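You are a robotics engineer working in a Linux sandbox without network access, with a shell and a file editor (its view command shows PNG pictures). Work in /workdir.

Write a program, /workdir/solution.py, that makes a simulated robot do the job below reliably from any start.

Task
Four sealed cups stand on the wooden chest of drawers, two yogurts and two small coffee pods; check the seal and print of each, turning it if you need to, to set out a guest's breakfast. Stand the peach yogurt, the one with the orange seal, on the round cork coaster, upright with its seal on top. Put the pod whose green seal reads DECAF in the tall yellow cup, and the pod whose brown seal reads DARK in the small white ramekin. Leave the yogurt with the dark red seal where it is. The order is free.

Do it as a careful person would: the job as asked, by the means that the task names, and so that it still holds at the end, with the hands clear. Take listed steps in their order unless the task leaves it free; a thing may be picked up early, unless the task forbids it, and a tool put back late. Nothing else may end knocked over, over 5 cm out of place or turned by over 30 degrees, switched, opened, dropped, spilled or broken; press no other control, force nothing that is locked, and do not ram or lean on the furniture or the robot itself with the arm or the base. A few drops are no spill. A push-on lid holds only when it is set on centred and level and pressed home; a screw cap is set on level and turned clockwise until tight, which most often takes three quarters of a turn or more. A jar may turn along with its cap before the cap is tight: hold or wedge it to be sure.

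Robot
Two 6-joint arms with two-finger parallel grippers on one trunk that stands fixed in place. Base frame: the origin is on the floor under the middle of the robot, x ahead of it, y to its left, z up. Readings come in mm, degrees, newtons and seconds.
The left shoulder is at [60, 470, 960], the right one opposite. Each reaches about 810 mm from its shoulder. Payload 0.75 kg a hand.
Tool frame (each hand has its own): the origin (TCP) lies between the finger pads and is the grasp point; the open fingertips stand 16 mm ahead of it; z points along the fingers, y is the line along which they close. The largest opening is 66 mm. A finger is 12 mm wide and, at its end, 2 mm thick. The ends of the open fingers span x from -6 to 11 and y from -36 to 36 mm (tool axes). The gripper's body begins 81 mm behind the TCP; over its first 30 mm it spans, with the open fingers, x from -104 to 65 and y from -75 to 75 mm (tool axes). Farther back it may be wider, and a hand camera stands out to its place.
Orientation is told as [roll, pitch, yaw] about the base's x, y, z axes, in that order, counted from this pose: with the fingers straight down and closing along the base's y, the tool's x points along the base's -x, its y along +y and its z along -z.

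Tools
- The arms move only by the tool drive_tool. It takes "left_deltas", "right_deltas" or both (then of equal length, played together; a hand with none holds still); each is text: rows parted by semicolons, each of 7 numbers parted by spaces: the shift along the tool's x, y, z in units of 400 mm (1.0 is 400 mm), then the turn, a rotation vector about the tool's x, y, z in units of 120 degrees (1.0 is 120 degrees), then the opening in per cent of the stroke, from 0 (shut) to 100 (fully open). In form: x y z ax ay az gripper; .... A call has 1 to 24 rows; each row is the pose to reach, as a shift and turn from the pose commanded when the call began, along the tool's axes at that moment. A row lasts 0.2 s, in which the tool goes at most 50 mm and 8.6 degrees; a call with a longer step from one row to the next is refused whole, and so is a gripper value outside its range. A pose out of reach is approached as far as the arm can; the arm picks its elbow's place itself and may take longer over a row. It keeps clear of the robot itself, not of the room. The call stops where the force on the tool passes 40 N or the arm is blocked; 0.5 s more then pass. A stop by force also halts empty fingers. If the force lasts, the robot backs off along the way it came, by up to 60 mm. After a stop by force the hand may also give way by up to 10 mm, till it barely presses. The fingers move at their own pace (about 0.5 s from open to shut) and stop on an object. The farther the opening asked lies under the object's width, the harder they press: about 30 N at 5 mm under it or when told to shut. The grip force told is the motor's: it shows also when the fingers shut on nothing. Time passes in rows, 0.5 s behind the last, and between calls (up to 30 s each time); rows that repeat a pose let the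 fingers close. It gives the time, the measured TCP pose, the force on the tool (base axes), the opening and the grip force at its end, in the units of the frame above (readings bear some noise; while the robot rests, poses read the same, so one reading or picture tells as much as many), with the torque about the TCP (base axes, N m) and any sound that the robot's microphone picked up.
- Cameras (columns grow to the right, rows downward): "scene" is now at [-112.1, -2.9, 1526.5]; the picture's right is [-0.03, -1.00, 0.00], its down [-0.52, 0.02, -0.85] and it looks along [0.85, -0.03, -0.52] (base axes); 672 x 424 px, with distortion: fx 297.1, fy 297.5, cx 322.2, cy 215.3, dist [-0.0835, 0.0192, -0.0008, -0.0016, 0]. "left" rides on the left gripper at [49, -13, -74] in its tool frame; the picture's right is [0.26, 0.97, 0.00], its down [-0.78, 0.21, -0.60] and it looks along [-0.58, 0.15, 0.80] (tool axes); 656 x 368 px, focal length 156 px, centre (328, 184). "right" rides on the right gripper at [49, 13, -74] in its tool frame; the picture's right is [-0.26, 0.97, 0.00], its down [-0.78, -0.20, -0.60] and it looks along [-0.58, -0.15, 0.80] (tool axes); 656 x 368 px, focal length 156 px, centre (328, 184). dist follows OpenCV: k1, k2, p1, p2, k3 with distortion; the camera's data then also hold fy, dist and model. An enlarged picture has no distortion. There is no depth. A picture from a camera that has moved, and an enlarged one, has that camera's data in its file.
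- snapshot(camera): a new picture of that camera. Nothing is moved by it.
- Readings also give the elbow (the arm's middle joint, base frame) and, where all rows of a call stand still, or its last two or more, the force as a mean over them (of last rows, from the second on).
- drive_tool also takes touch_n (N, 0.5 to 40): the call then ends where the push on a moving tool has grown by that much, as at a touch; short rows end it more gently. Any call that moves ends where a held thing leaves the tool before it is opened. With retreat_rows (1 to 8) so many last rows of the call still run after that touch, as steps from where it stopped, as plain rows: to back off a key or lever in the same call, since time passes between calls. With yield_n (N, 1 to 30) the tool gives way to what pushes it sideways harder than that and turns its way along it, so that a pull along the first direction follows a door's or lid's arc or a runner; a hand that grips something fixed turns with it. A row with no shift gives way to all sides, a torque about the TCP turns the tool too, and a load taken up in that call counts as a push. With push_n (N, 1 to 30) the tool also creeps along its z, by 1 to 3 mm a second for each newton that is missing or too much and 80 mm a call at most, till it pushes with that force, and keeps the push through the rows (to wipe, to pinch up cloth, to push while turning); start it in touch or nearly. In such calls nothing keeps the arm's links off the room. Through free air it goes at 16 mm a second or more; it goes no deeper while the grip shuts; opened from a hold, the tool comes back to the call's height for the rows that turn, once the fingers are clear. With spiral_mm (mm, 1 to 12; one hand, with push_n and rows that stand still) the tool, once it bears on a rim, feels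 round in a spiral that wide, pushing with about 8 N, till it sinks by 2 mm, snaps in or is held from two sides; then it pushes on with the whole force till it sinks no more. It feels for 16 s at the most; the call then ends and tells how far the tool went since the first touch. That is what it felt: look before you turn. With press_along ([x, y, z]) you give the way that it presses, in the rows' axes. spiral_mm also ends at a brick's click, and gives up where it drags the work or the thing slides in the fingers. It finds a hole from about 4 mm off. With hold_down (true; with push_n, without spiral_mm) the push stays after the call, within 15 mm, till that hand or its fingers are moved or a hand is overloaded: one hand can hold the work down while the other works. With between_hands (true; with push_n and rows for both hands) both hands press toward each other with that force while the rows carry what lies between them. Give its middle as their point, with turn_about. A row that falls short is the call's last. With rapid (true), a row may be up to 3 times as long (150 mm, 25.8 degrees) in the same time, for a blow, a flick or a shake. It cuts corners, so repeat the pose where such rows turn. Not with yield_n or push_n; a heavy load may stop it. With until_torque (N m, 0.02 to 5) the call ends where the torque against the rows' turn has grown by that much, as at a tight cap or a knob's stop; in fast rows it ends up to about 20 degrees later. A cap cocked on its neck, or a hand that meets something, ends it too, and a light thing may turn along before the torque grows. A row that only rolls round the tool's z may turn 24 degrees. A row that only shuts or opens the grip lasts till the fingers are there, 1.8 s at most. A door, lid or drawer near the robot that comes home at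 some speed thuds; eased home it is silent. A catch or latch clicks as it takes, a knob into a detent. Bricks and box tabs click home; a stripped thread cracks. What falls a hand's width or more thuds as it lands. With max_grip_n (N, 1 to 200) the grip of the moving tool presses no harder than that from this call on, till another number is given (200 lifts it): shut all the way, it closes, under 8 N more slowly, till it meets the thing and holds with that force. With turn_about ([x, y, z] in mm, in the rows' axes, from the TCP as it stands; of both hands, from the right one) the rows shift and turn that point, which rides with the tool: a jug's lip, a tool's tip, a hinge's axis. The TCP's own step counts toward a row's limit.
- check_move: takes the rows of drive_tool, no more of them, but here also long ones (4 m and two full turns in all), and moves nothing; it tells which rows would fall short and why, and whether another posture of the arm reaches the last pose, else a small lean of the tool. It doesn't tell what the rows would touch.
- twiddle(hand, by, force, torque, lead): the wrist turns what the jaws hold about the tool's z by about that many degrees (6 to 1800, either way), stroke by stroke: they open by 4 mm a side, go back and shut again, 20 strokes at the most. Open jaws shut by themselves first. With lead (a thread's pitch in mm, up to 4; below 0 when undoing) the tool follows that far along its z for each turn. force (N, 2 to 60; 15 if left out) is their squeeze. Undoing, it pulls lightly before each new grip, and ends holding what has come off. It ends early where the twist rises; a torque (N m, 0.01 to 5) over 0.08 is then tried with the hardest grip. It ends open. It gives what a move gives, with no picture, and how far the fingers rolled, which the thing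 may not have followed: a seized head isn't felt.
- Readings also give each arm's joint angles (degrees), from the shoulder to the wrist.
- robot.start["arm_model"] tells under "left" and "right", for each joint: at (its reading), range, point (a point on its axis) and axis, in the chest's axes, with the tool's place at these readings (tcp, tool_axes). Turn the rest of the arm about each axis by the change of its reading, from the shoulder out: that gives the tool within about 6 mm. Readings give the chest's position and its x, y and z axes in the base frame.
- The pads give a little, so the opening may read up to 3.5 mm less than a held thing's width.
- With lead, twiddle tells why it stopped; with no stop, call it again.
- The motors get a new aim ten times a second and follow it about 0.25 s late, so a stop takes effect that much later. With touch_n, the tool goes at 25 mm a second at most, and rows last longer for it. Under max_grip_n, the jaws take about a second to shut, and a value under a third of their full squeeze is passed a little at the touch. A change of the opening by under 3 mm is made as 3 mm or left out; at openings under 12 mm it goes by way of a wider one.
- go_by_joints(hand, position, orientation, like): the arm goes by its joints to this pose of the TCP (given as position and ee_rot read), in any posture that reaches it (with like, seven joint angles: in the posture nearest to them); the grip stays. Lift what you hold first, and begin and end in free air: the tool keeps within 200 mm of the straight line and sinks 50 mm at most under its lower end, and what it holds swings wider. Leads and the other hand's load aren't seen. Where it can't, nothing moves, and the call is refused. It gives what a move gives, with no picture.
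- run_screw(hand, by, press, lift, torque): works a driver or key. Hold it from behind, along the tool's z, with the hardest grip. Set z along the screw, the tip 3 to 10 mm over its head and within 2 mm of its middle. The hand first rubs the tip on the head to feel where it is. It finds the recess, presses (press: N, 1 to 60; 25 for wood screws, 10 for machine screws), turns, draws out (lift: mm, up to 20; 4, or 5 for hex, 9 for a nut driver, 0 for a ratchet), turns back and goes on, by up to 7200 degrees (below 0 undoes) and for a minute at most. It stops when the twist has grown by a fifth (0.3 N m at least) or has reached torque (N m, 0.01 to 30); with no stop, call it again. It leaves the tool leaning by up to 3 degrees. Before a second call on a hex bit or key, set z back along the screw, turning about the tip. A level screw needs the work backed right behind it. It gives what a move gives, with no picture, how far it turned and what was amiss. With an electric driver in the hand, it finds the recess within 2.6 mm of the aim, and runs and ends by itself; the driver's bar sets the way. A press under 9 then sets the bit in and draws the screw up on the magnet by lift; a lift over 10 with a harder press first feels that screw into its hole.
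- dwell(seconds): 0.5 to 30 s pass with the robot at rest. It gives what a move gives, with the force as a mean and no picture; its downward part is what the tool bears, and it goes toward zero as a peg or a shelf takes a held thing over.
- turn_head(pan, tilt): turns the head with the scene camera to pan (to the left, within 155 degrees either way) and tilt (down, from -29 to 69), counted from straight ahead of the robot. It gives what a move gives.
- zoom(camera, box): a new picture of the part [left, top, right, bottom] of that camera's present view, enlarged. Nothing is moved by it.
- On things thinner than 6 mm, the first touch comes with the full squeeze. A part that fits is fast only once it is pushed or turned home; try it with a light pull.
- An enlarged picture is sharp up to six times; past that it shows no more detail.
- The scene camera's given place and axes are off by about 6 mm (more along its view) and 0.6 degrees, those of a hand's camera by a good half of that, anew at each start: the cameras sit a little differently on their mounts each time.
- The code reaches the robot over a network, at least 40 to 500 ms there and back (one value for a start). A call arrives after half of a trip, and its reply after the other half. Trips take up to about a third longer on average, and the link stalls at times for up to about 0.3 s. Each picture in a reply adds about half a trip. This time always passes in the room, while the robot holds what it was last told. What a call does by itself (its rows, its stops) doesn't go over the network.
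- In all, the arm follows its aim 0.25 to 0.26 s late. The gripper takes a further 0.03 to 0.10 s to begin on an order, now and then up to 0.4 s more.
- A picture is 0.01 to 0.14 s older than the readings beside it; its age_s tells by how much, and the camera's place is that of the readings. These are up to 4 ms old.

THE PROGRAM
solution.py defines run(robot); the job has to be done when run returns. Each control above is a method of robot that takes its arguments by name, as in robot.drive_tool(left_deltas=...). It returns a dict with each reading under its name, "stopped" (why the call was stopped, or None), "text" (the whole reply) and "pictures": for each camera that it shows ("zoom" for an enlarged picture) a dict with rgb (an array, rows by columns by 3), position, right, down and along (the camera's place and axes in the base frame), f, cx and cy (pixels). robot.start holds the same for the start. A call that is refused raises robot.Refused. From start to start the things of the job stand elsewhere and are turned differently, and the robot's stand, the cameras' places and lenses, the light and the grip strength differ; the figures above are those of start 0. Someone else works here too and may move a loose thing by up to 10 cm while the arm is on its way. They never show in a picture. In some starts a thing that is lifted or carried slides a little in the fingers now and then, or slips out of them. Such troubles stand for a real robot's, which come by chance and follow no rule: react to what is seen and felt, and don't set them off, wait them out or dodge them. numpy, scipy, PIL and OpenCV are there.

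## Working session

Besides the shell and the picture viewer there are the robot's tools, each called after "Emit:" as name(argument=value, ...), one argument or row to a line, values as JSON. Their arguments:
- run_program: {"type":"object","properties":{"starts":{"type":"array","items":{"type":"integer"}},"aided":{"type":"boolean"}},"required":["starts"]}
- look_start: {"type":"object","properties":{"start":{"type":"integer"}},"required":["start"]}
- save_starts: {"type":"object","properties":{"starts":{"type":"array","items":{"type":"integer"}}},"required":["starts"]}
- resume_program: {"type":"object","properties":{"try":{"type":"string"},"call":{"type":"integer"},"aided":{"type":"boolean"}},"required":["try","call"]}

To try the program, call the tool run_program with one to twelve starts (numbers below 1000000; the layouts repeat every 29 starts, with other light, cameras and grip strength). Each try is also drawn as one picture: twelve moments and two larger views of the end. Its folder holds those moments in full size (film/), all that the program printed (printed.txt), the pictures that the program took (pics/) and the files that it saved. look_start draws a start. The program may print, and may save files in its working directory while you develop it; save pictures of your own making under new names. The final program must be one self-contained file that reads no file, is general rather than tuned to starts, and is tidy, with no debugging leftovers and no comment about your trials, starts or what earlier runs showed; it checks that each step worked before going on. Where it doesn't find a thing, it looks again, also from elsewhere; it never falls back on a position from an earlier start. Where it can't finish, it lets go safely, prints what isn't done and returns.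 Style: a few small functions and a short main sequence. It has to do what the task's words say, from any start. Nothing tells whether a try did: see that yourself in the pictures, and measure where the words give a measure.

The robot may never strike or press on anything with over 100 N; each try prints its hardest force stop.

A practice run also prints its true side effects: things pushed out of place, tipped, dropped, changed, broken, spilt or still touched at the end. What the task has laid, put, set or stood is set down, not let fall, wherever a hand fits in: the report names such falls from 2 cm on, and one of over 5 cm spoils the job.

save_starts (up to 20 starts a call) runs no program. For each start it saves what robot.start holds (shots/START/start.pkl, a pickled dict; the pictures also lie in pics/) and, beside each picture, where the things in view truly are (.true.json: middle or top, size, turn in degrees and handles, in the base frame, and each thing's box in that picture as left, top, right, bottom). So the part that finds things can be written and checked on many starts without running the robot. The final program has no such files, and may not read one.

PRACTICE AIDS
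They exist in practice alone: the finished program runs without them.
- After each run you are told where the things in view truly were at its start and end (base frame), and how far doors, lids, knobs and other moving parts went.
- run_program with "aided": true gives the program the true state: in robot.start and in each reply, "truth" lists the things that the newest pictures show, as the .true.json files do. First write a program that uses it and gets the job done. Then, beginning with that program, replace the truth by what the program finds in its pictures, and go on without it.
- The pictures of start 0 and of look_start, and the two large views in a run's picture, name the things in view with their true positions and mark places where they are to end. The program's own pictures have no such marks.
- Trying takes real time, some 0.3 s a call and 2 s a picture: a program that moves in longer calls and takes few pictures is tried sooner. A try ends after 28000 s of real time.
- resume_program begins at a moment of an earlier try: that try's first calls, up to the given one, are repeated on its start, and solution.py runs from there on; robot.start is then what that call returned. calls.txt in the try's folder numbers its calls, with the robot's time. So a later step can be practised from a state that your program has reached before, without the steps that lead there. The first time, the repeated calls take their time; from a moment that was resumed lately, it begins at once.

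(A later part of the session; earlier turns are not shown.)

Emit:
run_program(
  starts=[1064,1065,1066,1071,1072],
  aided=true,
)

```text
start 1064: the program ran to its end; ended at 283 s after 142 calls; force stops 0; side effects: none; picture: runs/015_start1064/film.png
truly, at the start (base frame, mm): peach yogurt cup middle [360.0, 80.0, 1033.0], turned 90.0 degrees; cork coaster middle [373.0, 180.0, 1004.0], turned 90.0 degrees; decaf coffee pod middle [352.0, 282.0, 1021.0], turned -33.0 degrees; yellow child cup middle [522.0, 75.0, 1043.0], turned -75.0 degrees; dark coffee pod middle [352.0, -160.0, 1021.0], turned 13.0 degrees; ramekin middle [379.0, -24.0, 1021.0], turned 95.0 degrees; orange napkin middle [528.0, 229.0, 1001.0], its own corners [[389.0, 371.0, 1001.0], [386.0, 100.0, 1001.0], [659.0, 92.0, 1001.0], [662.0, 363.0, 1001.0]], 100% lying open; pantry right door middle [305.0, 766.0, 1044.0], turned to 0.0 degrees (shut 0.0, open 100.0); cherry yogurt cup middle [500.0, -100.0, 1033.0], turned 90.0 degrees
truly, at the end (base frame, mm): peach yogurt cup middle [372.0, 179.0, 1039.0], turned 93.0 degrees; cork coaster middle [374.0, 174.0, 1004.0], turned 91.0 degrees; decaf coffee pod middle [521.0, 73.0, 1076.0], turned -96.0 degrees; yellow child cup middle [522.0, 75.0, 1043.0], turned -75.0 degrees; dark coffee pod middle [377.0, -24.0, 1026.0], turned 49.0 degrees; ramekin middle [379.0, -23.0, 1021.0], turned 96.0 degrees; orange napkin middle [529.0, 229.0, 1001.0], its own corners [[389.0, 370.0, 1001.0], [388.0, 100.0, 1001.0], [659.0, 92.0, 1001.0], [662.0, 363.0, 1001.0]], 100% lying open; cherry yogurt cup middle [500.0, -100.0, 1033.0], turned 90.0 degrees; pantry right door middle [305.0, 766.0, 1044.0], turned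 to 0.0 degrees (shut 0.0, open 100.0); blue napkin middle [528.0, -111.0, 1000.0], its own corners [[389.0, 31.0, 1001.0], [386.0, -240.0, 1001.0], [659.0, -248.0, 1002.0], [662.0, 23.0, 1002.0]], 100% lying open
truly, parts that move: pantry right door turns from 0 (shut) to 100 (open) degrees: 0 at the start, 0 to 0 on the way, 0 at the end; linen chest top drawer slides from 0 (shut) to 280 (open) mm: 0 at the start, 0 to 0 on the way, 0 at the end; linen chest second drawer slides from 0 (shut) to 280 (open) mm: -0 at the start, -0 to -0 on the way, -0 at the end
#17 NOTE drop decaf 0.46
#21 NOTE drive_tool   ['heard: thud']
#24 TROUBLE place the decaf has left the fingers
#66 NOTE drop dark 0.55
#72 TROUBLE place the dark has left the fingers
#119 NOTE drop peach 0.33

start 1065: the program ran to its end; ended at 353 s after 147 calls; force stops 0; side effects: none; picture: runs/015_start1065/film.png
truly, at the start (base frame, mm): peach yogurt cup middle [360.0, 80.0, 1033.0], turned 90.0 degrees; cork coaster middle [359.0, 196.0, 1004.0], turned -163.0 degrees; decaf coffee pod middle [345.0, 305.0, 1021.0], turned 45.0 degrees; yellow child cup middle [520.0, 76.0, 1043.0], turned 106.0 degrees; dark coffee pod middle [347.0, -178.0, 1021.0], turned -149.0 degrees; ramekin middle [370.0, -63.0, 1021.0], turned -92.0 degrees; orange napkin middle [528.0, 229.0, 1001.0], its own corners [[389.0, 370.0, 1001.0], [386.0, 100.0, 1001.0], [659.0, 92.0, 1001.0], [662.0, 363.0, 1001.0]], 100% lying open; pantry right door middle [305.0, 766.0, 1044.0], turned to 0.0 degrees (shut 0.0, open 100.0); cherry yogurt cup middle [500.0, -100.0, 1033.0], turned 90.0 degrees
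truly, at the end (base frame, mm): peach yogurt cup middle [363.0, 198.0, 1039.0], turned 80.0 degrees; cork coaster middle [362.0, 192.0, 1003.0], turned -166.0 degrees; yellow child cup middle [521.0, 79.0, 1043.0], turned 105.0 degrees; dark coffee pod middle [371.0, -64.0, 1026.0], turned 145.0 degrees; ramekin middle [370.0, -63.0, 1021.0], turned -91.0 degrees; orange napkin middle [528.0, 229.0, 1001.0], its own corners [[389.0, 370.0, 1001.0], [386.0, 101.0, 1001.0], [659.0, 92.0, 1001.0], [662.0, 363.0, 1001.0]], 100% lying open; cherry yogurt cup middle [500.0, -100.0, 1033.0], turned 90.0 degrees; pantry right door middle [305.0, 766.0, 1044.0], turned to 0.0 degrees (shut 0.0, open 100.0); blue napkin middle [528.0, -111.0, 1000.0], its own corners [[389.0, 31.0, 1001.0], [386.0, -240.0, 1001.0], [659.0, -248.0, 1002.0], [662.0, 23.0, 1002.0]], 100% lying open
truly, parts that move: pantry right door turns from 0 (shut) to 100 (open) degrees: 0 at the start, 0 to 0 on the way, 0 at the end; linen chest top drawer slides from 0 (shut) to 280 (open) mm: 0 at the start, 0 to 0 on the way, 0 at the end; linen chest second drawer slides from 0 (shut) to 280 (open) mm: -0 at the start, -0 to -0 on the way, -0 at the end
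#17 NOTE drop decaf 0.32
#23 TROUBLE place the decaf has left the fingers
#71 NOTE drop dark 0.51
#77 TROUBLE place the dark has left the fingers
#123 NOTE drop peach 0.42

start 1066: the program ran to its end; ended at 299 s after 142 calls; force stops 0; side effects: none; picture: runs/015_start1066/film.png
truly, at the start (base frame, mm): peach yogurt cup middle [360.0, 80.0, 1033.0], turned 90.0 degrees; cork coaster middle [373.0, 180.0, 1004.0], turned 90.0 degrees; decaf coffee pod middle [349.0, 308.0, 1021.0], turned 4.0 degrees; yellow child cup middle [513.0, 87.0, 1043.0], turned -32.0 degrees; dark coffee pod middle [358.0, -158.0, 1021.0], turned 91.0 degrees; ramekin middle [370.0, -60.0, 1021.0], turned -74.0 degrees; orange napkin middle [528.0, 229.0, 1001.0], its own corners [[389.0, 371.0, 1001.0], [386.0, 100.0, 1001.0], [659.0, 92.0, 1001.0], [662.0, 363.0, 1001.0]], 100% lying open; pantry right door middle [305.0, 766.0, 1044.0], turned to 0.0 degrees (shut 0.0, open 100.0); cherry yogurt cup middle [500.0, -100.0, 1033.0], turned 90.0 degrees
truly, at the end (base frame, mm): peach yogurt cup middle [367.0, 180.0, 1039.0], turned 92.0 degrees; cork coaster middle [373.0, 178.0, 1004.0], turned 89.0 degrees; yellow child cup middle [513.0, 87.0, 1043.0], turned -32.0 degrees; dark coffee pod middle [370.0, -62.0, 1026.0], turned -107.0 degrees; ramekin middle [371.0, -60.0, 1021.0], turned -74.0 degrees; orange napkin middle [528.0, 229.0, 1001.0], its own corners [[389.0, 370.0, 1001.0], [386.0, 100.0, 1001.0], [659.0, 92.0, 1001.0], [662.0, 363.0, 1001.0]], 100% lying open; cherry yogurt cup middle [500.0, -100.0, 1033.0], turned 90.0 degrees; pantry right door middle [305.0, 766.0, 1044.0], turned to 0.0 degrees (shut 0.0, open 100.0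); blue napkin middle [528.0, -111.0, 1000.0], its own corners [[389.0, 31.0, 1001.0], [386.0, -240.0, 1001.0], [659.0, -248.0, 1002.0], [662.0, 23.0, 1002.0]], 100% lying open
truly, parts that move: pantry right door turns from 0 (shut) to 100 (open) degrees: 0 at the start, 0 to 0 on the way, 0 at the end; linen chest top drawer slides from 0 (shut) to 280 (open) mm: 0 at the start, 0 to 0 on the way, 0 at the end; linen chest second drawer slides from 0 (shut) to 280 (open) mm: -0 at the start, -0 to -0 on the way, -0 at the end
#16 NOTE drop decaf 0.23
#20 NOTE drive_tool   ['heard: thud']
#21 TROUBLE place the decaf has left the fingers
#68 NOTE drop dark 0.54
#74 TROUBLE place the dark has left the fingers
#119 NOTE drop peach 0.1

start 1071: the program ran to its end; ended at 451 s after 198 calls; force stops 0; side effects: yogurt tipped; coaster was pushed out of place; picture: runs/015_start1071/film.png
truly, at the start (base frame, mm): peach yogurt cup middle [360.0, 80.0, 1033.0], turned 90.0 degrees; cork coaster middle [373.0, 180.0, 1004.0], turned 90.0 degrees; decaf coffee pod middle [338.0, 322.0, 1021.0], turned -3.0 degrees; yellow child cup middle [510.0, 62.0, 1043.0], turned -18.0 degrees; dark coffee pod middle [356.0, -145.0, 1021.0], turned -166.0 degrees; ramekin middle [363.0, -36.0, 1021.0], turned -143.0 degrees; orange napkin middle [528.0, 229.0, 1001.0], its own corners [[389.0, 370.0, 1001.0], [386.0, 100.0, 1001.0], [659.0, 92.0, 1001.0], [662.0, 363.0, 1001.0]], 100% lying open; pantry right door middle [305.0, 766.0, 1044.0], turned to 0.0 degrees (shut 0.0, open 100.0); cherry yogurt cup middle [500.0, -100.0, 1033.0], turned 90.0 degrees
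truly, at the end (base frame, mm): peach yogurt cup middle [383.0, 215.0, 1040.0], turned 103.0 degrees; cork coaster middle [370.0, 231.0, 1004.0], turned 92.0 degrees; yellow child cup middle [514.0, 63.0, 1043.0], turned -27.0 degrees; dark coffee pod middle [363.0, -36.0, 1026.0], turned -148.0 degrees; ramekin middle [363.0, -36.0, 1021.0], turned -144.0 degrees; orange napkin middle [527.0, 229.0, 1001.0], its own corners [[389.0, 372.0, 1001.0], [384.0, 102.0, 1001.0], [657.0, 92.0, 1001.0], [662.0, 362.0, 1001.0]], 100% lying open; cherry yogurt cup middle [500.0, -100.0, 1033.0], turned 90.0 degrees; pantry right door middle [305.0, 766.0, 1044.0], turned to 0.0 degrees (shut 0.0, open 100.0); blue napkin middle [528.0, -111.0, 1000.0], its own corners [[389.0, 31.0, 1001.0], [386.0, -240.0, 1001.0], [659.0, -248.0, 1002.0], [662.0, 23.0, 1002.0]], 100% lying open
truly, parts that move: pantry right door turns from 0 (shut) to 100 (open) degrees: 0 at the start, 0 to 0 on the way, 0 at the end; linen chest top drawer slides from 0 (shut) to 280 (open) mm: 0 at the start, 0 to 0 on the way, 0 at the end; linen chest second drawer slides from 0 (shut) to 280 (open) mm: -0 at the start, -0 to -0 on the way, -0 at the end
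#16 NOTE drop decaf 0.51
#20 NOTE drive_tool   ['heard: thud']
#21 TROUBLE place the decaf has left the fingers
#38 NOTE drive_tool   ['left hand out of reach, approached as far as the arm can: row 6 (row 6: the arm is stretched; short by 8.0 mm and 0.0 degrees)']
#77 NOTE drop dark 0.45
#83 TROUBLE place the dark has left the fingers
#132 NOTE drop peach 0.49
#170 TROUBLE sight the peach is not seen from the left hand
#181 NOTE hand view
#184 NOTE hand view
#195 NOTE hand view
#198 NOTE hand view
#198 Not done: peach to coaster; the peach is not found.

start 1072: the program ran to its end; ended at 463 s after 274 calls; force stops 1, the hardest at 40 N; side effects: napkin orange was pushed out of place; picture: runs/015_start1072/film.png
truly, at the start (base frame, mm): peach yogurt cup middle [360.0, 80.0, 1033.0], turned 90.0 degrees; cork coaster middle [358.0, 202.0, 1003.0], turned -99.0 degrees; decaf coffee pod middle [341.0, 304.0, 1021.0], turned -49.0 degrees; yellow child cup middle [563.0, 69.0, 1043.0], turned 54.0 degrees; dark coffee pod middle [353.0, -187.0, 1021.0], turned 101.0 degrees; ramekin middle [378.0, -39.0, 1021.0], turned 34.0 degrees; orange napkin middle [528.0, 229.0, 1001.0], its own corners [[389.0, 370.0, 1001.0], [386.0, 100.0, 1001.0], [659.0, 92.0, 1001.0], [662.0, 363.0, 1001.0]], 100% lying open; pantry right door middle [305.0, 766.0, 1044.0], turned to 0.0 degrees (shut 0.0, open 100.0); cherry yogurt cup middle [500.0, -100.0, 1033.0], turned 90.0 degrees
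truly, at the end (base frame, mm): peach yogurt cup middle [328.0, 192.0, 1039.0], turned 81.0 degrees; cork coaster middle [342.0, 212.0, 1003.0], turned -107.0 degrees; yellow child cup middle [509.0, 95.0, 1043.0], turned 131.0 degrees; dark coffee pod middle [375.0, -43.0, 1026.0], turned 115.0 degrees; ramekin middle [378.0, -39.0, 1021.0], turned 34.0 degrees; orange napkin middle [456.0, 223.0, 1008.0], its own corners [[311.0, 268.0, 1003.0], [358.0, 191.0, 1008.0], [569.0, 120.0, 1001.0], [570.0, 357.0, 1001.0]], 64% lying open; cherry yogurt cup middle [500.0, -100.0, 1033.0], turned 90.0 degrees; blue napkin middle [528.0, -111.0, 1000.0], its own corners [[389.0, 31.0, 1001.0], [386.0, -240.0, 1001.0], [659.0, -248.0, 1002.0], [662.0, 23.0, 1002.0]], 100% lying open; pantry right door middle [305.0, 766.0, 1044.0], turned to 0.0 degrees (shut 0.0, open 100.0)
truly, parts that move: pantry right door turns from 0 (shut) to 100 (open) degrees: 0 at the start, 0 to 0 on the way, 0 at the end; linen chest top drawer slides from 0 (shut) to 280 (open) mm: 0 at the start, 0 to 0 on the way, 0 at the end; linen chest second drawer slides from 0 (shut) to 280 (open) mm: -0 at the start, -0 to -0 on the way, -0 at the end
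#16 NOTE drop decaf 0.29
#19 NOTE drive_tool   ["left hand out of reach, approached as far as the arm can: row 2 (row 2: the arm can't take that pose from this posture; short by 7.0 mm 
#22 NOTE drive_tool   ['heard: thud']
#25 TROUBLE place the decaf has left the fingers
#81 NOTE drop dark 0.39
#86 TROUBLE place the dark has left the fingers
#135 NOTE drop peach 0.22
#144 TROUBLE place the peach has left the fingers
#183 NOTE drive_tool STOPPED stopped in row 4 (left hand): the force on the tool passed its limit a []
#183 TROUBLE glide the left arm was stopped: stopped in row 4 (left hand): the force on the tool passed its limit at 40 N (the readings are from after the stop)
#193 NOTE put back
#219 NOTE drive_tool   ["left hand out of reach, approached as far as the arm can: row 6 (row 6: the arm can't take that pose from this posture; short by 5.0 mm
#220 NOTE drive_tool   ["left hand out of reach, approached as far as the arm can: row 2 (row 2: the arm can't take that pose from this posture; short by 6.0 mm
#221 NOTE drive_tool   ["left hand out of reach, approached as far as the arm can: row 2 (row 2: the arm can't take that pose from this posture; short by 4.0 mm
#267 Not done: peach to coaster; row 1 steps farther than a row can; nothing moved.
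```

```bash
cd /workdir; echo == 1064; sed -n '/NOTE drop decaf/,/PLAN dark/p' runs/015_start1064/out.txt | grep -E "SURVEY|PLAN|T dec|T yel|grip" | cut -c1-170; echo == 1071; sed -n '/NOTE drop decaf/,/PLAN dark/p' runs/015_start1071/out.txt | grep -E "SURVEY|PLAN|T dec|T yel|grip" | cut -c1-170;  sed -n '/PLAN peach/,$p' runs/015_start1071/out.txt | grep -v twist | cut -c1-170
```

```text
== 1064
#18         T decaf [355.0, 285.0, 1056.0] 1
#19         T decaf [421.0, 198.0, 1056.0] 4
#20         T decaf [422.0, 198.0, 1128.0] 5
#21         T decaf [524.0, 159.0, 1020.0] 84
#22         T decaf [522.0, 160.0, 1020.0] 84
#30 SURVEY dark(348,-164)0.98 peac(354,78)0.88 cher(496,-103)0.95 cup(518,72)0.70 rame(373,-27)0.91 coas(364,176)1.00 deca(514,159)1.00AX[0.4 0.9 0.1]
#30 PLAN decaf left [[-45.0, -22.0], [-50.0, -41.0]]
#39         T decaf [524.0, 161.0, 1021.0] 84
#39   grip 0 gap 42.5
#40         T decaf [526.0, 161.0, 1133.0] 84
#41         T decaf [503.0, 95.0, 1130.0] 84
#43         T decaf [526.0, 68.0, 1132.0] 84
#45         T decaf [523.0, 68.0, 1134.0] 83
#46         T decaf [522.0, 71.0, 1095.0] 83
#47         T decaf [521.0, 73.0, 1076.0] 81
#47   grip 50.1 gap 50.3
#53 SURVEY dark(348,-164)0.98 peac(354,78)0.86 cher(496,-103)0.95 cup(517,72)0.66 rame(373,-27)0.89 coas(364,176)1.00
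#57 SURVEY dark(348,-164)0.98 peac(354,78)0.90 cher(496,-103)0.96 cup(517,72)0.67 rame(373,-27)0.90 coas(364,175)1.00
#57 PLAN dark right [[-35.0, 47.0], [-35.0, 55.0]]
== 1071
#17         T decaf [337.0, 320.0, 1057.0] 0
#18         T decaf [413.0, 199.0, 1060.0] 5
#19         T decaf [413.0, 200.0, 1129.0] 5
#20         T decaf [484.0, 134.0, 1020.0] 84
#21         T decaf [483.0, 136.0, 1020.0] 84
#22   grip 66 gap 66.0
#28 SURVEY dark(351,-151)0.97 peac(356,74)0.85 cher(494,-106)0.94 cup(506,57)0.76 rame(357,-42)0.96 coas(368,168)1.00 deca(477,130)1.00AX[1.  0.2 0. ]
#28 PLAN decaf left [[-15.0, 14.0], [-68.0, -43.0]]
#33         T yellow [516.0, 58.0, 1043.0] 0
#35         T yellow [523.0, 52.0, 1043.0] 0
#37   grip 0 gap 39.0
#38         T decaf [485.0, 134.0, 1085.0] 84
#39         T decaf [465.0, 152.0, 1117.0] 84
#40         T decaf [473.0, 147.0, 1099.0] 84
#41         T decaf [491.0, 94.0, 1117.0] 26
#42         T decaf [495.0, 91.0, 1130.0] 29
#43         T decaf [495.0, 87.0, 1141.0] 29
#45         T decaf [531.0, 40.0, 1108.0] 32
#46         T decaf [526.0, 44.0, 1118.0] 31
#47         T decaf [522.0, 50.0, 1142.0] 29
#49         T decaf [530.0, 43.0, 1121.0] 31
#50         T decaf [530.0, 44.0, 1123.0] 32
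#51         T decaf [527.0, 47.0, 1153.0] 28
#52         T decaf [536.0, 43.0, 1098.0] 24
#52         T yellow [525.0, 49.0, 1042.0] 0
#53         T decaf [524.0, 51.0, 1099.0] 17
#53         T yellow [520.0, 54.0, 1045.0] 7
#54         T decaf [527.0, 48.0, 1098.0] 18
#54         T yellow [520.0, 52.0, 1044.0] 5
#55         T yellow [519.0, 52.0, 1043.0] 2
#55   grip 43.9 gap 37.7
#56         T decaf [519.0, 50.0, 1097.0] 19
#56         T yellow [515.0, 54.0, 1045.0] 6
#57         T decaf [512.0, 61.0, 1026.0] 0
#57         T yellow [514.0, 63.0, 1043.0] 0
#63 SURVEY dark(351,-151)0.97 peac(356,74)0.88 cher(494,-106)0.92 cup(510,58)0.82 rame(357,-42)0.96 coas(368,168)1.00
#67 SURVEY dark(351,-151)0.96 peac(356,74)0.88 cher(494,-106)0.92 cup(510,58)0.77 rame(357,-42)0.94 coas(368,168)0.98
#67 PLAN dark right [[-35.0, 48.0], [-35.0, 55.0]]
#119 PLAN peach left [[-55.0, -43.0], [-55.0, -44.0]]
#120      glide l [ 330.  109. 1136.] miss [-14.8  17.1   5.5] gap 65.8
#121   see peach [ 358.9   76.3 1028.6] moved [ 3.   1.8 -3.8] lean 1.4 q 0.90
#122      glide l [ 312.  121. 1063.] miss [-7.9 12.3 33.8] gap 65.8
#123      glide l [ 312.  121. 1063.] miss [ 6.2 -2.3  2. ] gap 65.8
#124   see peach [ 354.6   71.1 1033.8] moved [-6.6 -4.2  4.7] lean 1.5 q 0.91
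#125      glide l [ 333.   92. 1040.] miss [-9.6 11.6 11.8] gap 65.8
#126         T cork [371.0, 181.0, 1004.0] 1
#126      glide l [ 333.   92. 1040.] miss [ 3.  -4.5 23.1] gap 65.5
#127      glide l [ 333.   92. 1040.] miss [ 4.8 -5.3 15.6] gap 65.8
#128   see peach [ 354.    71.  1031.6] moved [-0.5 -0.8 -0.7] lean 0.7 q 0.88
#129      glide l [ 350.   75. 1022.] miss [-12.   15.9   5.7] gap 65.8
#130      glide l [ 350.   75. 1022.] miss [ 1.7 -1.   5.9] gap 65.5
#131      glide l [ 350.   75. 1022.] miss [ 3.  -2.9  5.4] gap 65.5
#132   grip 0 gap 57.5
#132 NOTE drop peach 0.49
#133         T peach [352.0, 85.0, 1033.0] 0
#133      glide l [ 347.   79. 1050.] miss [ 6.4 -5.4 32. ] gap 56.4
#134         T peach [362.0, 82.0, 1056.0] 4
#134      glide l [ 347.   79. 1050.] miss [-2.9 -1.9  9.4] gap 56.7
#135         T peach [358.0, 81.0, 1067.0] 5
#135      glide l [ 347.   79. 1050.] miss [ 0.8 -0.1 -0.7] gap 56.7
#136         T peach [365.0, 128.0, 1052.0] 6
#136      glide l [ 353.  124. 1050.] miss [-1.  -2.  13.4] gap 56.7
#137         T peach [361.0, 130.0, 1061.0] 5
#137      glide l [ 353.  124. 1050.] miss [ 3.  -4.1  4.3] gap 56.7
#138         T peach [368.0, 155.0, 1041.0] 25
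#138         T cork [369.0, 213.0, 1004.0] 1
#139         T peach [368.0, 172.0, 1039.0] 1
#139         T cork [368.0, 223.0, 1004.0] 1
#139      glide l [ 359.  172. 1054.] miss [ 7.2 -6.5 12.1] gap 60.8
#140         T peach [377.0, 165.0, 1037.0] 11
#140         T cork [370.0, 224.0, 1006.0] 3
#140      glide l [ 359.  172. 1054.] miss [-2.1 -0.1 21.5] gap 58.8
#141         T peach [376.0, 165.0, 1040.0] 11
#141         T cork [369.0, 224.0, 1004.0] 1
#141      glide l [ 359.  172. 1054.] miss [-1.1  0.2 18.7] gap 58.8
#142   held peach [ 369.3  161.3 1041. ] moved [ 1.2 -3.  -8.1] lean 8.2 q 0.60
#142   see coaster [ 343.1  204.1 1013.8] moved [-23.5  39.   11.9] lean 5.7 q 0.50
#143         T peach [371.0, 169.0, 1072.0] 10
#143      glide l [ 360.  172. 1069.] miss [ 5.2 -4.4  1.9] gap 58.8
#144         T peach [380.0, 160.0, 1057.0] 13
#144      glide l [ 360.  172. 1069.] miss [-3.8  3.8 16.3] gap 58.8
#145         T peach [378.0, 165.0, 1055.0] 13
#145      glide l [ 360.  172. 1069.] miss [-2.  -1.  17.9] gap 58.8
#146         T peach [342.0, 209.0, 1045.0] 15
#146      glide l [ 337.  210. 1069.] miss [ 9.6 -9.  27.2] gap 58.8
#147         T peach [351.0, 204.0, 1061.0] 15
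#147      glide l [ 337.  210. 1069.] miss [ 0.9 -3.7 11.9] gap 58.8
#148         T peach [356.0, 200.0, 1074.0] 12
#148      glide l [ 337.  210. 1069.] miss [-4.9  1.3 -0.1] gap 58.8
#149   held peach [ 351.8  196.9 1074.6] moved [ 2.3 -4.4 -1.1] lean 2.9 q 0.57
#149   see coaster [ 360.8  217.1 1010.4] moved [16.1 14.6 -0.1] lean 1.3 q 0.50
#150         T peach [367.0, 215.0, 1070.0] 13
#150      glide l [ 352.  225. 1071.] miss [-0.9  0.2  6.2] gap 58.8
#151         T peach [366.0, 218.0, 1072.0] 13
#151      glide l [ 352.  225. 1071.] miss [ 0.1 -2.9  3.8] gap 58.8
#152         T peach [377.0, 213.0, 1039.0] 1
#152         T cork [373.0, 217.0, 1003.0] 0
#152      glide l [ 352.  225. 1044.] miss [-10.5   4.7  21.4] gap 55.4
#153         T peach [369.0, 217.0, 1040.0] 1
#153         T cork [359.0, 226.0, 1003.0] 0
#153      glide l [ 352.  225. 1044.] miss [ 1.4 -4.7 20.6] gap 53.0
#154         T peach [367.0, 219.0, 1050.0] 1
#154         T cork [359.0, 228.0, 1004.0] 1
#154      glide l [ 352.  225. 1044.] miss [ 2.7 -4.9 11.2] gap 53.0
#155         T peach [371.0, 215.0, 1039.0] 1
#155         T cork [361.0, 227.0, 1003.0] 1
#155   grip 62.5 gap 62.9
#156      glide l [ 306.  271. 1053.] miss [ 13.4 -10.2  37.7] gap 62.9
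#157      glide l [ 292.  282. 1140.] miss [ 13.4 -14.7  40.6] gap 66.0
#158      glide l [ 292.  282. 1140.] miss [-11.2   2.   -4.6] gap 66.0
#159      glide l [ 292.  282. 1140.] miss [-5.5 -2.6  0.2] gap 66.0
#160      glide l [ 216.  361. 1160.] miss [11.7 -7.   4.1] gap 66.0
#164 SURVEY dark(364,-42)0.81 peac(373,212)0.89 cher(494,-106)0.93 cup(510,58)0.82 rame(358,-41)0.99 coas(357,222)0.94
#164 PLAN peach left [[-55.0, -39.0], [-55.0, -40.0]]
#165      glide l [ 340.  240. 1136.] miss [-26.4  24.   -7.1] gap 66.0
#166   see peach [ 378.7  209.3 1028. ] moved [ 5.9 -3.  -4.4] lean 1.8 q 0.65
#167         T peach [383.0, 215.0, 1039.0] 81
#167         T cork [370.0, 231.0, 1003.0] 1
#167      glide l [ 328.  248. 1062.] miss [-9.1  8.9 26.9] gap 66.0
#168      glide l [ 328.  248. 1062.] miss [ 4.2 -4.8 11.3] gap 66.0
#169      glide l [ 328.  248. 1062.] miss [-2.5 -0.8  0.4] gap 66.0
#170   see peach [ 379.2  205.6 1028.3] moved [0. 0. 0.] lean 0.0 q 0.00
#170 TROUBLE sight the peach is not seen from the left hand
#171   grip 66 gap 66.0
#172      glide l [ 299.  274. 1091.] miss [ 4.4 -2.7 10.5] gap 66.0
#173      glide l [ 294.  277. 1140.] miss [-0.1 -4.  11.2] gap 66.0
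#174      glide l [ 216.  361. 1160.] miss [10.5 -7.5  4.5] gap 66.0
#178 SURVEY dark(364,-42)0.82 cher(494,-106)0.94 cup(510,58)0.85 rame(358,-41)1.00
#179      glide l [ 300.  230. 1220.] miss [-3.4  4.2 12.4] gap 66.0
#181      glide l [ 216.  361. 1160.] miss [12.8 -8.8 18.6] gap 66.0
#181   see dark [ 386.3  -54.5 1020.3] moved [ 22.  -12.4  -0.7] lean 3.3 q 0.46
#181   see cherry [ 540.7 -158.4 1040.9] moved [ 46.6 -52.2   8.5] lean 2.2 q 0.55
#181   see cup [ 547.3   40.2 1051.2] moved [ 37.5 -17.9   8.4] lean 2.0 q 0.54
#181   see ramekin [ 392.2  -74.8 1021.4] moved [ 34.6 -33.4   0.7] lean 0.9 q 0.79
#181 NOTE hand view
#181 SURVEY dark(364,-42)0.82 cher(494,-106)0.94 cup(510,58)0.85 rame(358,-41)1.00
#182      glide r [ 279. -210. 1220.] miss [ 0.6 -0.8 -0.6] gap 66.0
#184      glide r [ 216. -361. 1160.] miss [-0.4  0.8 -0.5] gap 66.0
#184   see dark [ 371.   -15.2 1023.8] moved [ 6.7 27.   2.8] lean 1.5 q 0.39
#184   see cherry [ 502.9  -95.9 1037.2] moved [ 8.9 10.4  4.8] lean 2.9 q 0.88
#184   see cup [ 526.    70.9 1048.3] moved [16.2 12.8  5.6] lean 1.8 q 0.58
#184   see ramekin [ 362.9  -33.8 1028.6] moved [5.3 7.5 7.9] lean 0.4 q 0.95
#184 NOTE hand view
#184 SURVEY dark(364,-42)0.82 cher(494,-106)0.94 cup(510,58)0.85 rame(358,-41)1.00 coas(459,65)0.55
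#188 SURVEY dark(364,-42)0.81 cher(494,-106)0.92 cup(510,58)0.77 rame(358,-41)0.99
#192 SURVEY dark(364,-42)0.80 cher(494,-106)0.91 cup(510,58)0.77 rame(358,-41)0.99
#193      glide l [ 300.  230. 1220.] miss [-0.6  2.3 14.5] gap 66.0
#195      glide l [ 216.  361. 1160.] miss [10.7 -5.8 21. ] gap 66.0
#195   see dark [ 374.8  -79.2 1018.9] moved [ 10.5 -37.1  -2.1] lean 2.3 q 0.32
#195   see cherry [ 548.3 -148.  1041. ] moved [ 54.1 -41.9   8.6] lean 0.4 q 0.41
#195   see cup [ 559.5   38.2 1046.7] moved [ 49.3 -19.7   3.9] lean 0.8 q 0.52
#195   see ramekin [ 394.6  -78.4 1018.9] moved [ 37.  -37.1  -1.7] lean 0.3 q 0.85
#195 NOTE hand view
#195 SURVEY dark(364,-42)0.80 cher(494,-106)0.91 cup(510,58)0.77 rame(358,-41)0.99
#196      glide r [ 279. -210. 1220.] miss [ 1. -1.  0.] gap 66.0
#198      glide r [ 216. -361. 1160.] miss [-0.3  2.  -1.3] gap 66.0
#198   see dark [ 374.9  -19.7 1021.2] moved [10.6 22.4  0.2] lean 0.9 q 0.36
#198   see cherry [ 503.4  -95.2 1036.2] moved [ 9.2 10.9  3.8] lean 2.9 q 0.85
#198   see cup [ 509.4   66.4 1049.3] moved [-0.9  8.4  6.5] lean 3.9 q 0.66
#198   see ramekin [ 362.   -35.2 1029.6] moved [4.4 6.1 8.9] lean 0.6 q 0.99
#198 NOTE hand view
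#198 SURVEY dark(364,-42)0.80 cher(494,-106)0.91 cup(510,58)0.77 rame(358,-41)0.99
#198 Not done: peach to coaster; the peach is not found.
```

```bash
cd /workdir && sed -n '/PLAN peach/,$p' runs/015_start1072/out.txt | grep -v twist | cut -c1-170 | head -150
```

```text
#122 PLAN peach left [[-55.0, -43.0], [-55.0, -42.0]]
#123      glide l [ 330.  116. 1136.] miss [-16.3  22.    2.5] gap 65.9
#124   see peach [ 360.7   74.6 1028.1] moved [ 5.1 -6.7 -4.3] lean 2.7 q 0.75
#125      glide l [ 316.  120. 1063.] miss [-7.3 10.  17.1] gap 65.9
#126      glide l [ 316.  120. 1063.] miss [ 2.2 -4.4  3. ] gap 65.9
#127   see peach [ 363.5   66.9 1034.5] moved [-2.  -8.   5.6] lean 0.5 q 0.72
#128      glide l [ 342.   87. 1043.] miss [-8.5 10.7  8.8] gap 65.9
#129      glide l [ 342.   87. 1043.] miss [ 1.1 -4.3 23.5] gap 65.9
#130      glide l [ 342.   87. 1043.] miss [ 3.5 -7.4 15.8] gap 65.9
#131   see peach [ 359.1   68.6 1033.2] moved [-4.6  1.9 -1.9] lean 0.8 q 0.68
#132         T peach [361.0, 77.0, 1033.0] 0
#132      glide l [ 355.   72. 1024.] miss [-9.6 13.4  5. ] gap 65.9
#133      glide l [ 355.   72. 1024.] miss [-0.5 -0.6  5.2] gap 65.9
#134      glide l [ 355.   72. 1024.] miss [ 1.7 -4.2  4.9] gap 65.9
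#135   grip 0 gap 56.9
#135 NOTE drop peach 0.22
#136         T peach [357.0, 83.0, 1033.0] 1
#136      glide l [ 351.   77. 1045.] miss [ 3.3 -5.9 26.1] gap 56.5
#137         T peach [358.0, 83.0, 1043.0] 1
#137      glide l [ 351.   77. 1045.] miss [ 2.3 -6.1 16.5] gap 56.5
#138         T peach [365.0, 76.0, 1071.0] 7
#138      glide l [ 351.   77. 1045.] miss [ -4.5   3.5 -10.7] gap 56.5
#139         T peach [357.0, 112.0, 1036.0] 2
#139      glide l [ 351.  103. 1045.] miss [ 2.7 -7.4 24. ] gap 56.5
#140         T peach [359.0, 111.0, 1056.0] 3
#140      glide l [ 351.  103. 1045.] miss [ 1.1 -6.3  3.6] gap 56.5
#141         T peach [371.0, 127.0, 1033.0] 0
#142         T peach [377.0, 132.0, 1033.0] 0
#142         T cork [358.0, 205.0, 1003.0] 0
#142      glide l [ 350.  199. 1052.] miss [ 7.6 -9.6 29.9] gap 31.5
#143      glide l [ 350.  199. 1052.] miss [ 3.6 -5.9  3. ] gap 0.0
#144      glide l [ 350.  199. 1052.] miss [-8.9  5.4  7.2] gap 0.0
#144 TROUBLE place the peach has left the fingers
#145      glide l [ 328.  221. 1073.] miss [ 10.7 -10.3  48. ] gap 0.0
#146      glide l [ 318.  231. 1140.] miss [ 16.1 -18.5   7.8] gap 65.9
#147      glide l [ 318.  231. 1140.] miss [ -5.2   2.2 -12.5] gap 65.9
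#148      glide l [ 318.  231. 1140.] miss [-3.2 -0.6 -0.1] gap 65.9
#149      glide l [ 216.  361. 1160.] miss [ 19.4 -16.7  21.2] gap 65.9
#153 SURVEY dark(375,-42)0.75 peac(373,133)0.91 cher(492,-98)0.88 cup(554,77)0.79 rame(372,-38)0.94 coas(355,207)1.00
#153 PLAN peach left [[-55.0, -47.0], [-55.0, -42.0]]
#154      glide l [ 344.  164. 1136.] miss [-23.8  28.8  -2.3] gap 65.9
#155   see peach [ 380.   130.5 1032.9] moved [ 7.1 -2.5  0.5] lean 0.6 q 0.63
#156      glide l [ 335.  179. 1067.] miss [-8.2  7.7 18.4] gap 65.9
#157      glide l [ 335.  179. 1067.] miss [ 3.4 -5.   5.2] gap 65.9
#158      glide l [ 335.  179. 1067.] miss [-3.7  3.7 10.6] gap 65.9
#159   see peach [ 376.6  122.5 1029.8] moved [-4.2 -7.4 -3.1] lean 1.0 q 0.72
#160      glide l [ 356.  145. 1037.] miss [-11.7  13.1  11.4] gap 65.9
#161         T cork [346.0, 218.0, 1003.0] 1
#161         T yellow [551.0, 77.0, 1043.0] 1
#161      glide l [ 356.  145. 1037.] miss [ 4. -5. 21.] gap 65.7
#162         T cork [344.0, 219.0, 1003.0] 1
#162      glide l [ 356.  145. 1037.] miss [ 4.2 -6.9 18.3] gap 65.9
#163   see peach [ 376.2  121.6 1029. ] moved [-0.5 -1.3 -0.1] lean 0.1 q 0.72
#164         T peach [380.0, 131.0, 1033.0] 0
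#164         T cork [349.0, 208.0, 1003.0] 1
#164      glide l [ 373.  126. 1020.] miss [-16.4  15.7   3.6] gap 65.9
#165      glide l [ 373.  126. 1020.] miss [ 1.4 -1.2  4.3] gap 65.9
#166      glide l [ 373.  126. 1020.] miss [ 2.5 -3.4  4.1] gap 65.9
#167   grip 0 gap 58.8
#168         T peach [373.0, 139.0, 1033.0] 1
#168         T cork [347.0, 210.0, 1003.0] 1
#168         T yellow [545.0, 79.0, 1043.0] 1
#168      glide l [ 370.  130. 1049.] miss [ 5.6 -9.3 32.4] gap 58.6
#169         T peach [379.0, 132.0, 1057.0] 5
#169      glide l [ 370.  130. 1049.] miss [-0.8  0.1  9.2] gap 58.6
#170         T peach [378.0, 133.0, 1067.0] 6
#170      glide l [ 370.  130. 1049.] miss [-0.2 -0.9 -0.8] gap 58.6
#171         T peach [352.0, 211.0, 1040.0] 3
#171         T yellow [517.0, 90.0, 1043.0] 1
#171      glide l [ 351.  202. 1049.] miss [ 6.2 -7.3 25.3] gap 58.4
#172         T peach [354.0, 211.0, 1055.0] 4
#172      glide l [ 351.  202. 1049.] miss [ 4.  -7.2 11.1] gap 58.4
#173         T peach [364.0, 203.0, 1070.0] 7
#173      glide l [ 351.  202. 1049.] miss [-5.8  2.1 -4.1] gap 58.6
#174   held peach [ 364.1  194.  1066.6] moved [-0.2  0.1  0.2] lean 4.1 q 0.86
#174   see coaster [348. 205. 999.] moved [-10.7   9.3  -0.4] lean 2.9 q 0.97
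#175         T peach [343.0, 215.0, 1040.0] 2
#175         T cork [346.0, 212.0, 1003.0] 0
#175         T yellow [512.0, 93.0, 1043.0] 1
#175      glide l [ 338.  211. 1053.] miss [ 2.2 -2.8 29.6] gap 58.4
#176         T peach [339.0, 218.0, 1061.0] 4
#176      glide l [ 338.  211. 1053.] miss [ 5.4 -5.6  8.4] gap 58.4
#177         T peach [352.0, 211.0, 1066.0] 6
#177      glide l [ 338.  211. 1053.] miss [-7.9  2.9  3.2] gap 58.4
#178   held peach [ 353.5  201.7 1063.5] moved [ 0.4 -0.6  0.2] lean 1.9 q 0.74
#178   see coaster [345.7 204.  999.9] moved [ 0.4 -0.9  0.3] lean 1.0 q 0.86
#179         T peach [348.0, 211.0, 1060.0] 3
#179      glide l [ 339.  210. 1051.] miss [-2.2 -0.4  7. ] gap 58.4
#180         T peach [345.0, 211.0, 1066.0] 4
#180      glide l [ 339.  210. 1051.] miss [ 0.8 -0.6  1.4] gap 58.4
#181         T peach [356.0, 203.0, 1039.0] 1
#181         T cork [350.0, 207.0, 1003.0] 0
#181      glide l [ 339.  210. 1022.] miss [-8.8  8.6  0.4] gap 58.4
#182         T peach [352.0, 205.0, 1039.0] 1
#182         T cork [345.0, 210.0, 1003.0] 0
#182      glide l [ 339.  210. 1022.] miss [-3.6  5.7  1.2] gap 58.4
#183 NOTE drive_tool STOPPED stopped in row 4 (left hand): the force on the tool passed its limit a []
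#183         T peach [348.0, 207.0, 1040.0] 1
#183         T cork [342.0, 212.0, 1003.0] 0
#183 TROUBLE glide the left arm was stopped: stopped in row 4 (left hand): the force on the tool passed its limit at 40 N (the readings are from after the stop); the comm
#184         T peach [349.0, 205.0, 1069.0] 1
#184      glide l [ 340.  206. 1050.] miss [-0.8  1.3 -1.3] gap 58.4
#185         T peach [381.0, 129.0, 1068.0] 1
#185      glide l [ 370.  129. 1050.] miss [-1.5  1.1 -0.1] gap 58.4
#189 SURVEY dark(375,-42)0.76 peac(415,137)0.55 cher(492,-98)0.87 cup(506,94)0.86 rame(372,-38)0.94 coas(338,213)0.80
#190         T peach [426.0, 53.0, 1067.0] 2
#190      glide l [ 415.   54. 1050.] miss [-0.7  2.1  0.9] gap 58.4
#191         T peach [426.0, 55.0, 1034.0] 1
#191      glide l [ 415.   54. 1017.] miss [-0.3  1.6 -0.2] gap 58.4
#192   grip 66 gap 65.9
#193      glide l [ 374.   96. 1035.] miss [ 0.2 -0.6 -0.8] gap 65.9
#193 NOTE put back
#194   grip 66 gap 65.9
#195      glide l [ 346.  127. 1064.] miss [-0.3  0.9 -1.5] gap 65.9
#196      glide l [ 346.  126. 1140.] miss [ 0.5 -0.3 -4.3] gap 65.9
#197      glide l [ 216.  361. 1160.] miss [-0.6  0.2  0.5] gap 65.9
#201 SURVEY dark(375,-42)0.74 peac(421,55)0.73 cher(492,-98)0.88 cup(506,94)0.78 rame(372,-38)0.96 coas(338,213)0.65
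#201 PLAN peach left [[-55.0, -49.0], [-55.0, -43.0]]
#202      glide l [ 393.   88. 1136.] miss [ 8.2  6.1 -1.3] gap 65.9
#203   see peach [ 428.8   53.2 1028.3] moved [ 7.5 -2.3 -4.1] lean 1.6 q 0.70
#204      glide l [ 386.  101. 1063.] miss [-0.8  1.  -3.2] gap 65.9
#205   see peach [ 420.8   44.1 1031.7] moved [-9.6 -6.5  2. ] lean 3.1 q 0.71
#206      glide l [ 402.   69. 1037.] miss [-1.8  1.5 -2.5] gap 65.9
#207      glide l [ 402.   69. 1037.] miss [1.2 1.7 0.6] gap 65.9
#208   see peach [ 421.7   42.3 1028.2] moved [ 0.4 -3.8 -0.9] lean 0.4 q 0.66
#209      glide l [ 418.   46. 1019.] miss [-1.9  2.3 -3.4] gap 65.9
#210      glide l [ 418.   46. 1019.] miss [-2.6  0.5 -1. ] gap 65.9
#211      glide l [ 418.   46. 1019.] miss [ 0.1 -0.8 -0.3] gap 65.9
#212         T peach [424.0, 53.0, 1033.0] 1
#212   grip 0 gap 59.2
#213         T peach [424.0, 52.0, 1067.0] 1
#213      glide l [ 416.   47. 1053.] miss [-1.2  0.7 -0.7] gap 59.2
#214         T peach [336.0, 208.0, 1065.0] 1
#214      glide l [ 332.  204. 1053.] miss [ 0.2 -0.   0. ] gap 59.0
#215   held peach [ 336.7  199.4 1061.1] moved [-0.5  0.4  0. ] lean 1.3 q 0.87
#215   see coaster [352.8 188.8 984.7] moved [ 15.6 -10.2 -14. ] lean 4.9 q 0.56
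#216         T peach [353.0, 206.0, 1066.0] 6
#216      glide l [ 346.  199. 1054.] miss [-1.  -0.2  1.2] gap 59.0
#217   held peach [ 352.2  195.2 1061.4] moved [-0.4  0.5  0.1] lean 0.4 q 0.85
#217   see coaster [347.5 192.2 981.8] moved [-4.1 -2.2 -1.6] lean 2.0 q 0.62
#218         T peach [346.0, 205.0, 1065.0] 8
#218      glide l [ 340.  198. 1053.] miss [-0.6  0.1  1.7] gap 59.0
#219 NOTE drive_tool   ["left hand out of reach, approached as far as the arm can: row 6 (row 6: the arm can't take that pose from this posture; short by 5.0 mm and 0.0 d
#219         T peach [346.0, 203.0, 1041.0] 5
#219      glide l [ 340.  198. 1009.] miss [  0.    2.3 -18.9] gap 59.0
#220 NOTE drive_tool   ["left hand out of reach, approached as far as the arm can: row 2 (row 2: the arm can't take that pose from this posture; short by 6.0 mm and 0.0 d
#220         T peach [345.0, 200.0, 1040.0] 3
#220      glide l [ 340.  198. 1009.] miss [  1.5   4.3 -17.9] gap 59.0
#221 NOTE drive_tool   ["left hand out of reach, approached as far as the arm can: row 2 (row 2: the arm can't take that pose from this posture; short by 4.0 mm and 0.0 d
#221         T peach [340.0, 197.0, 1040.0] 2
```

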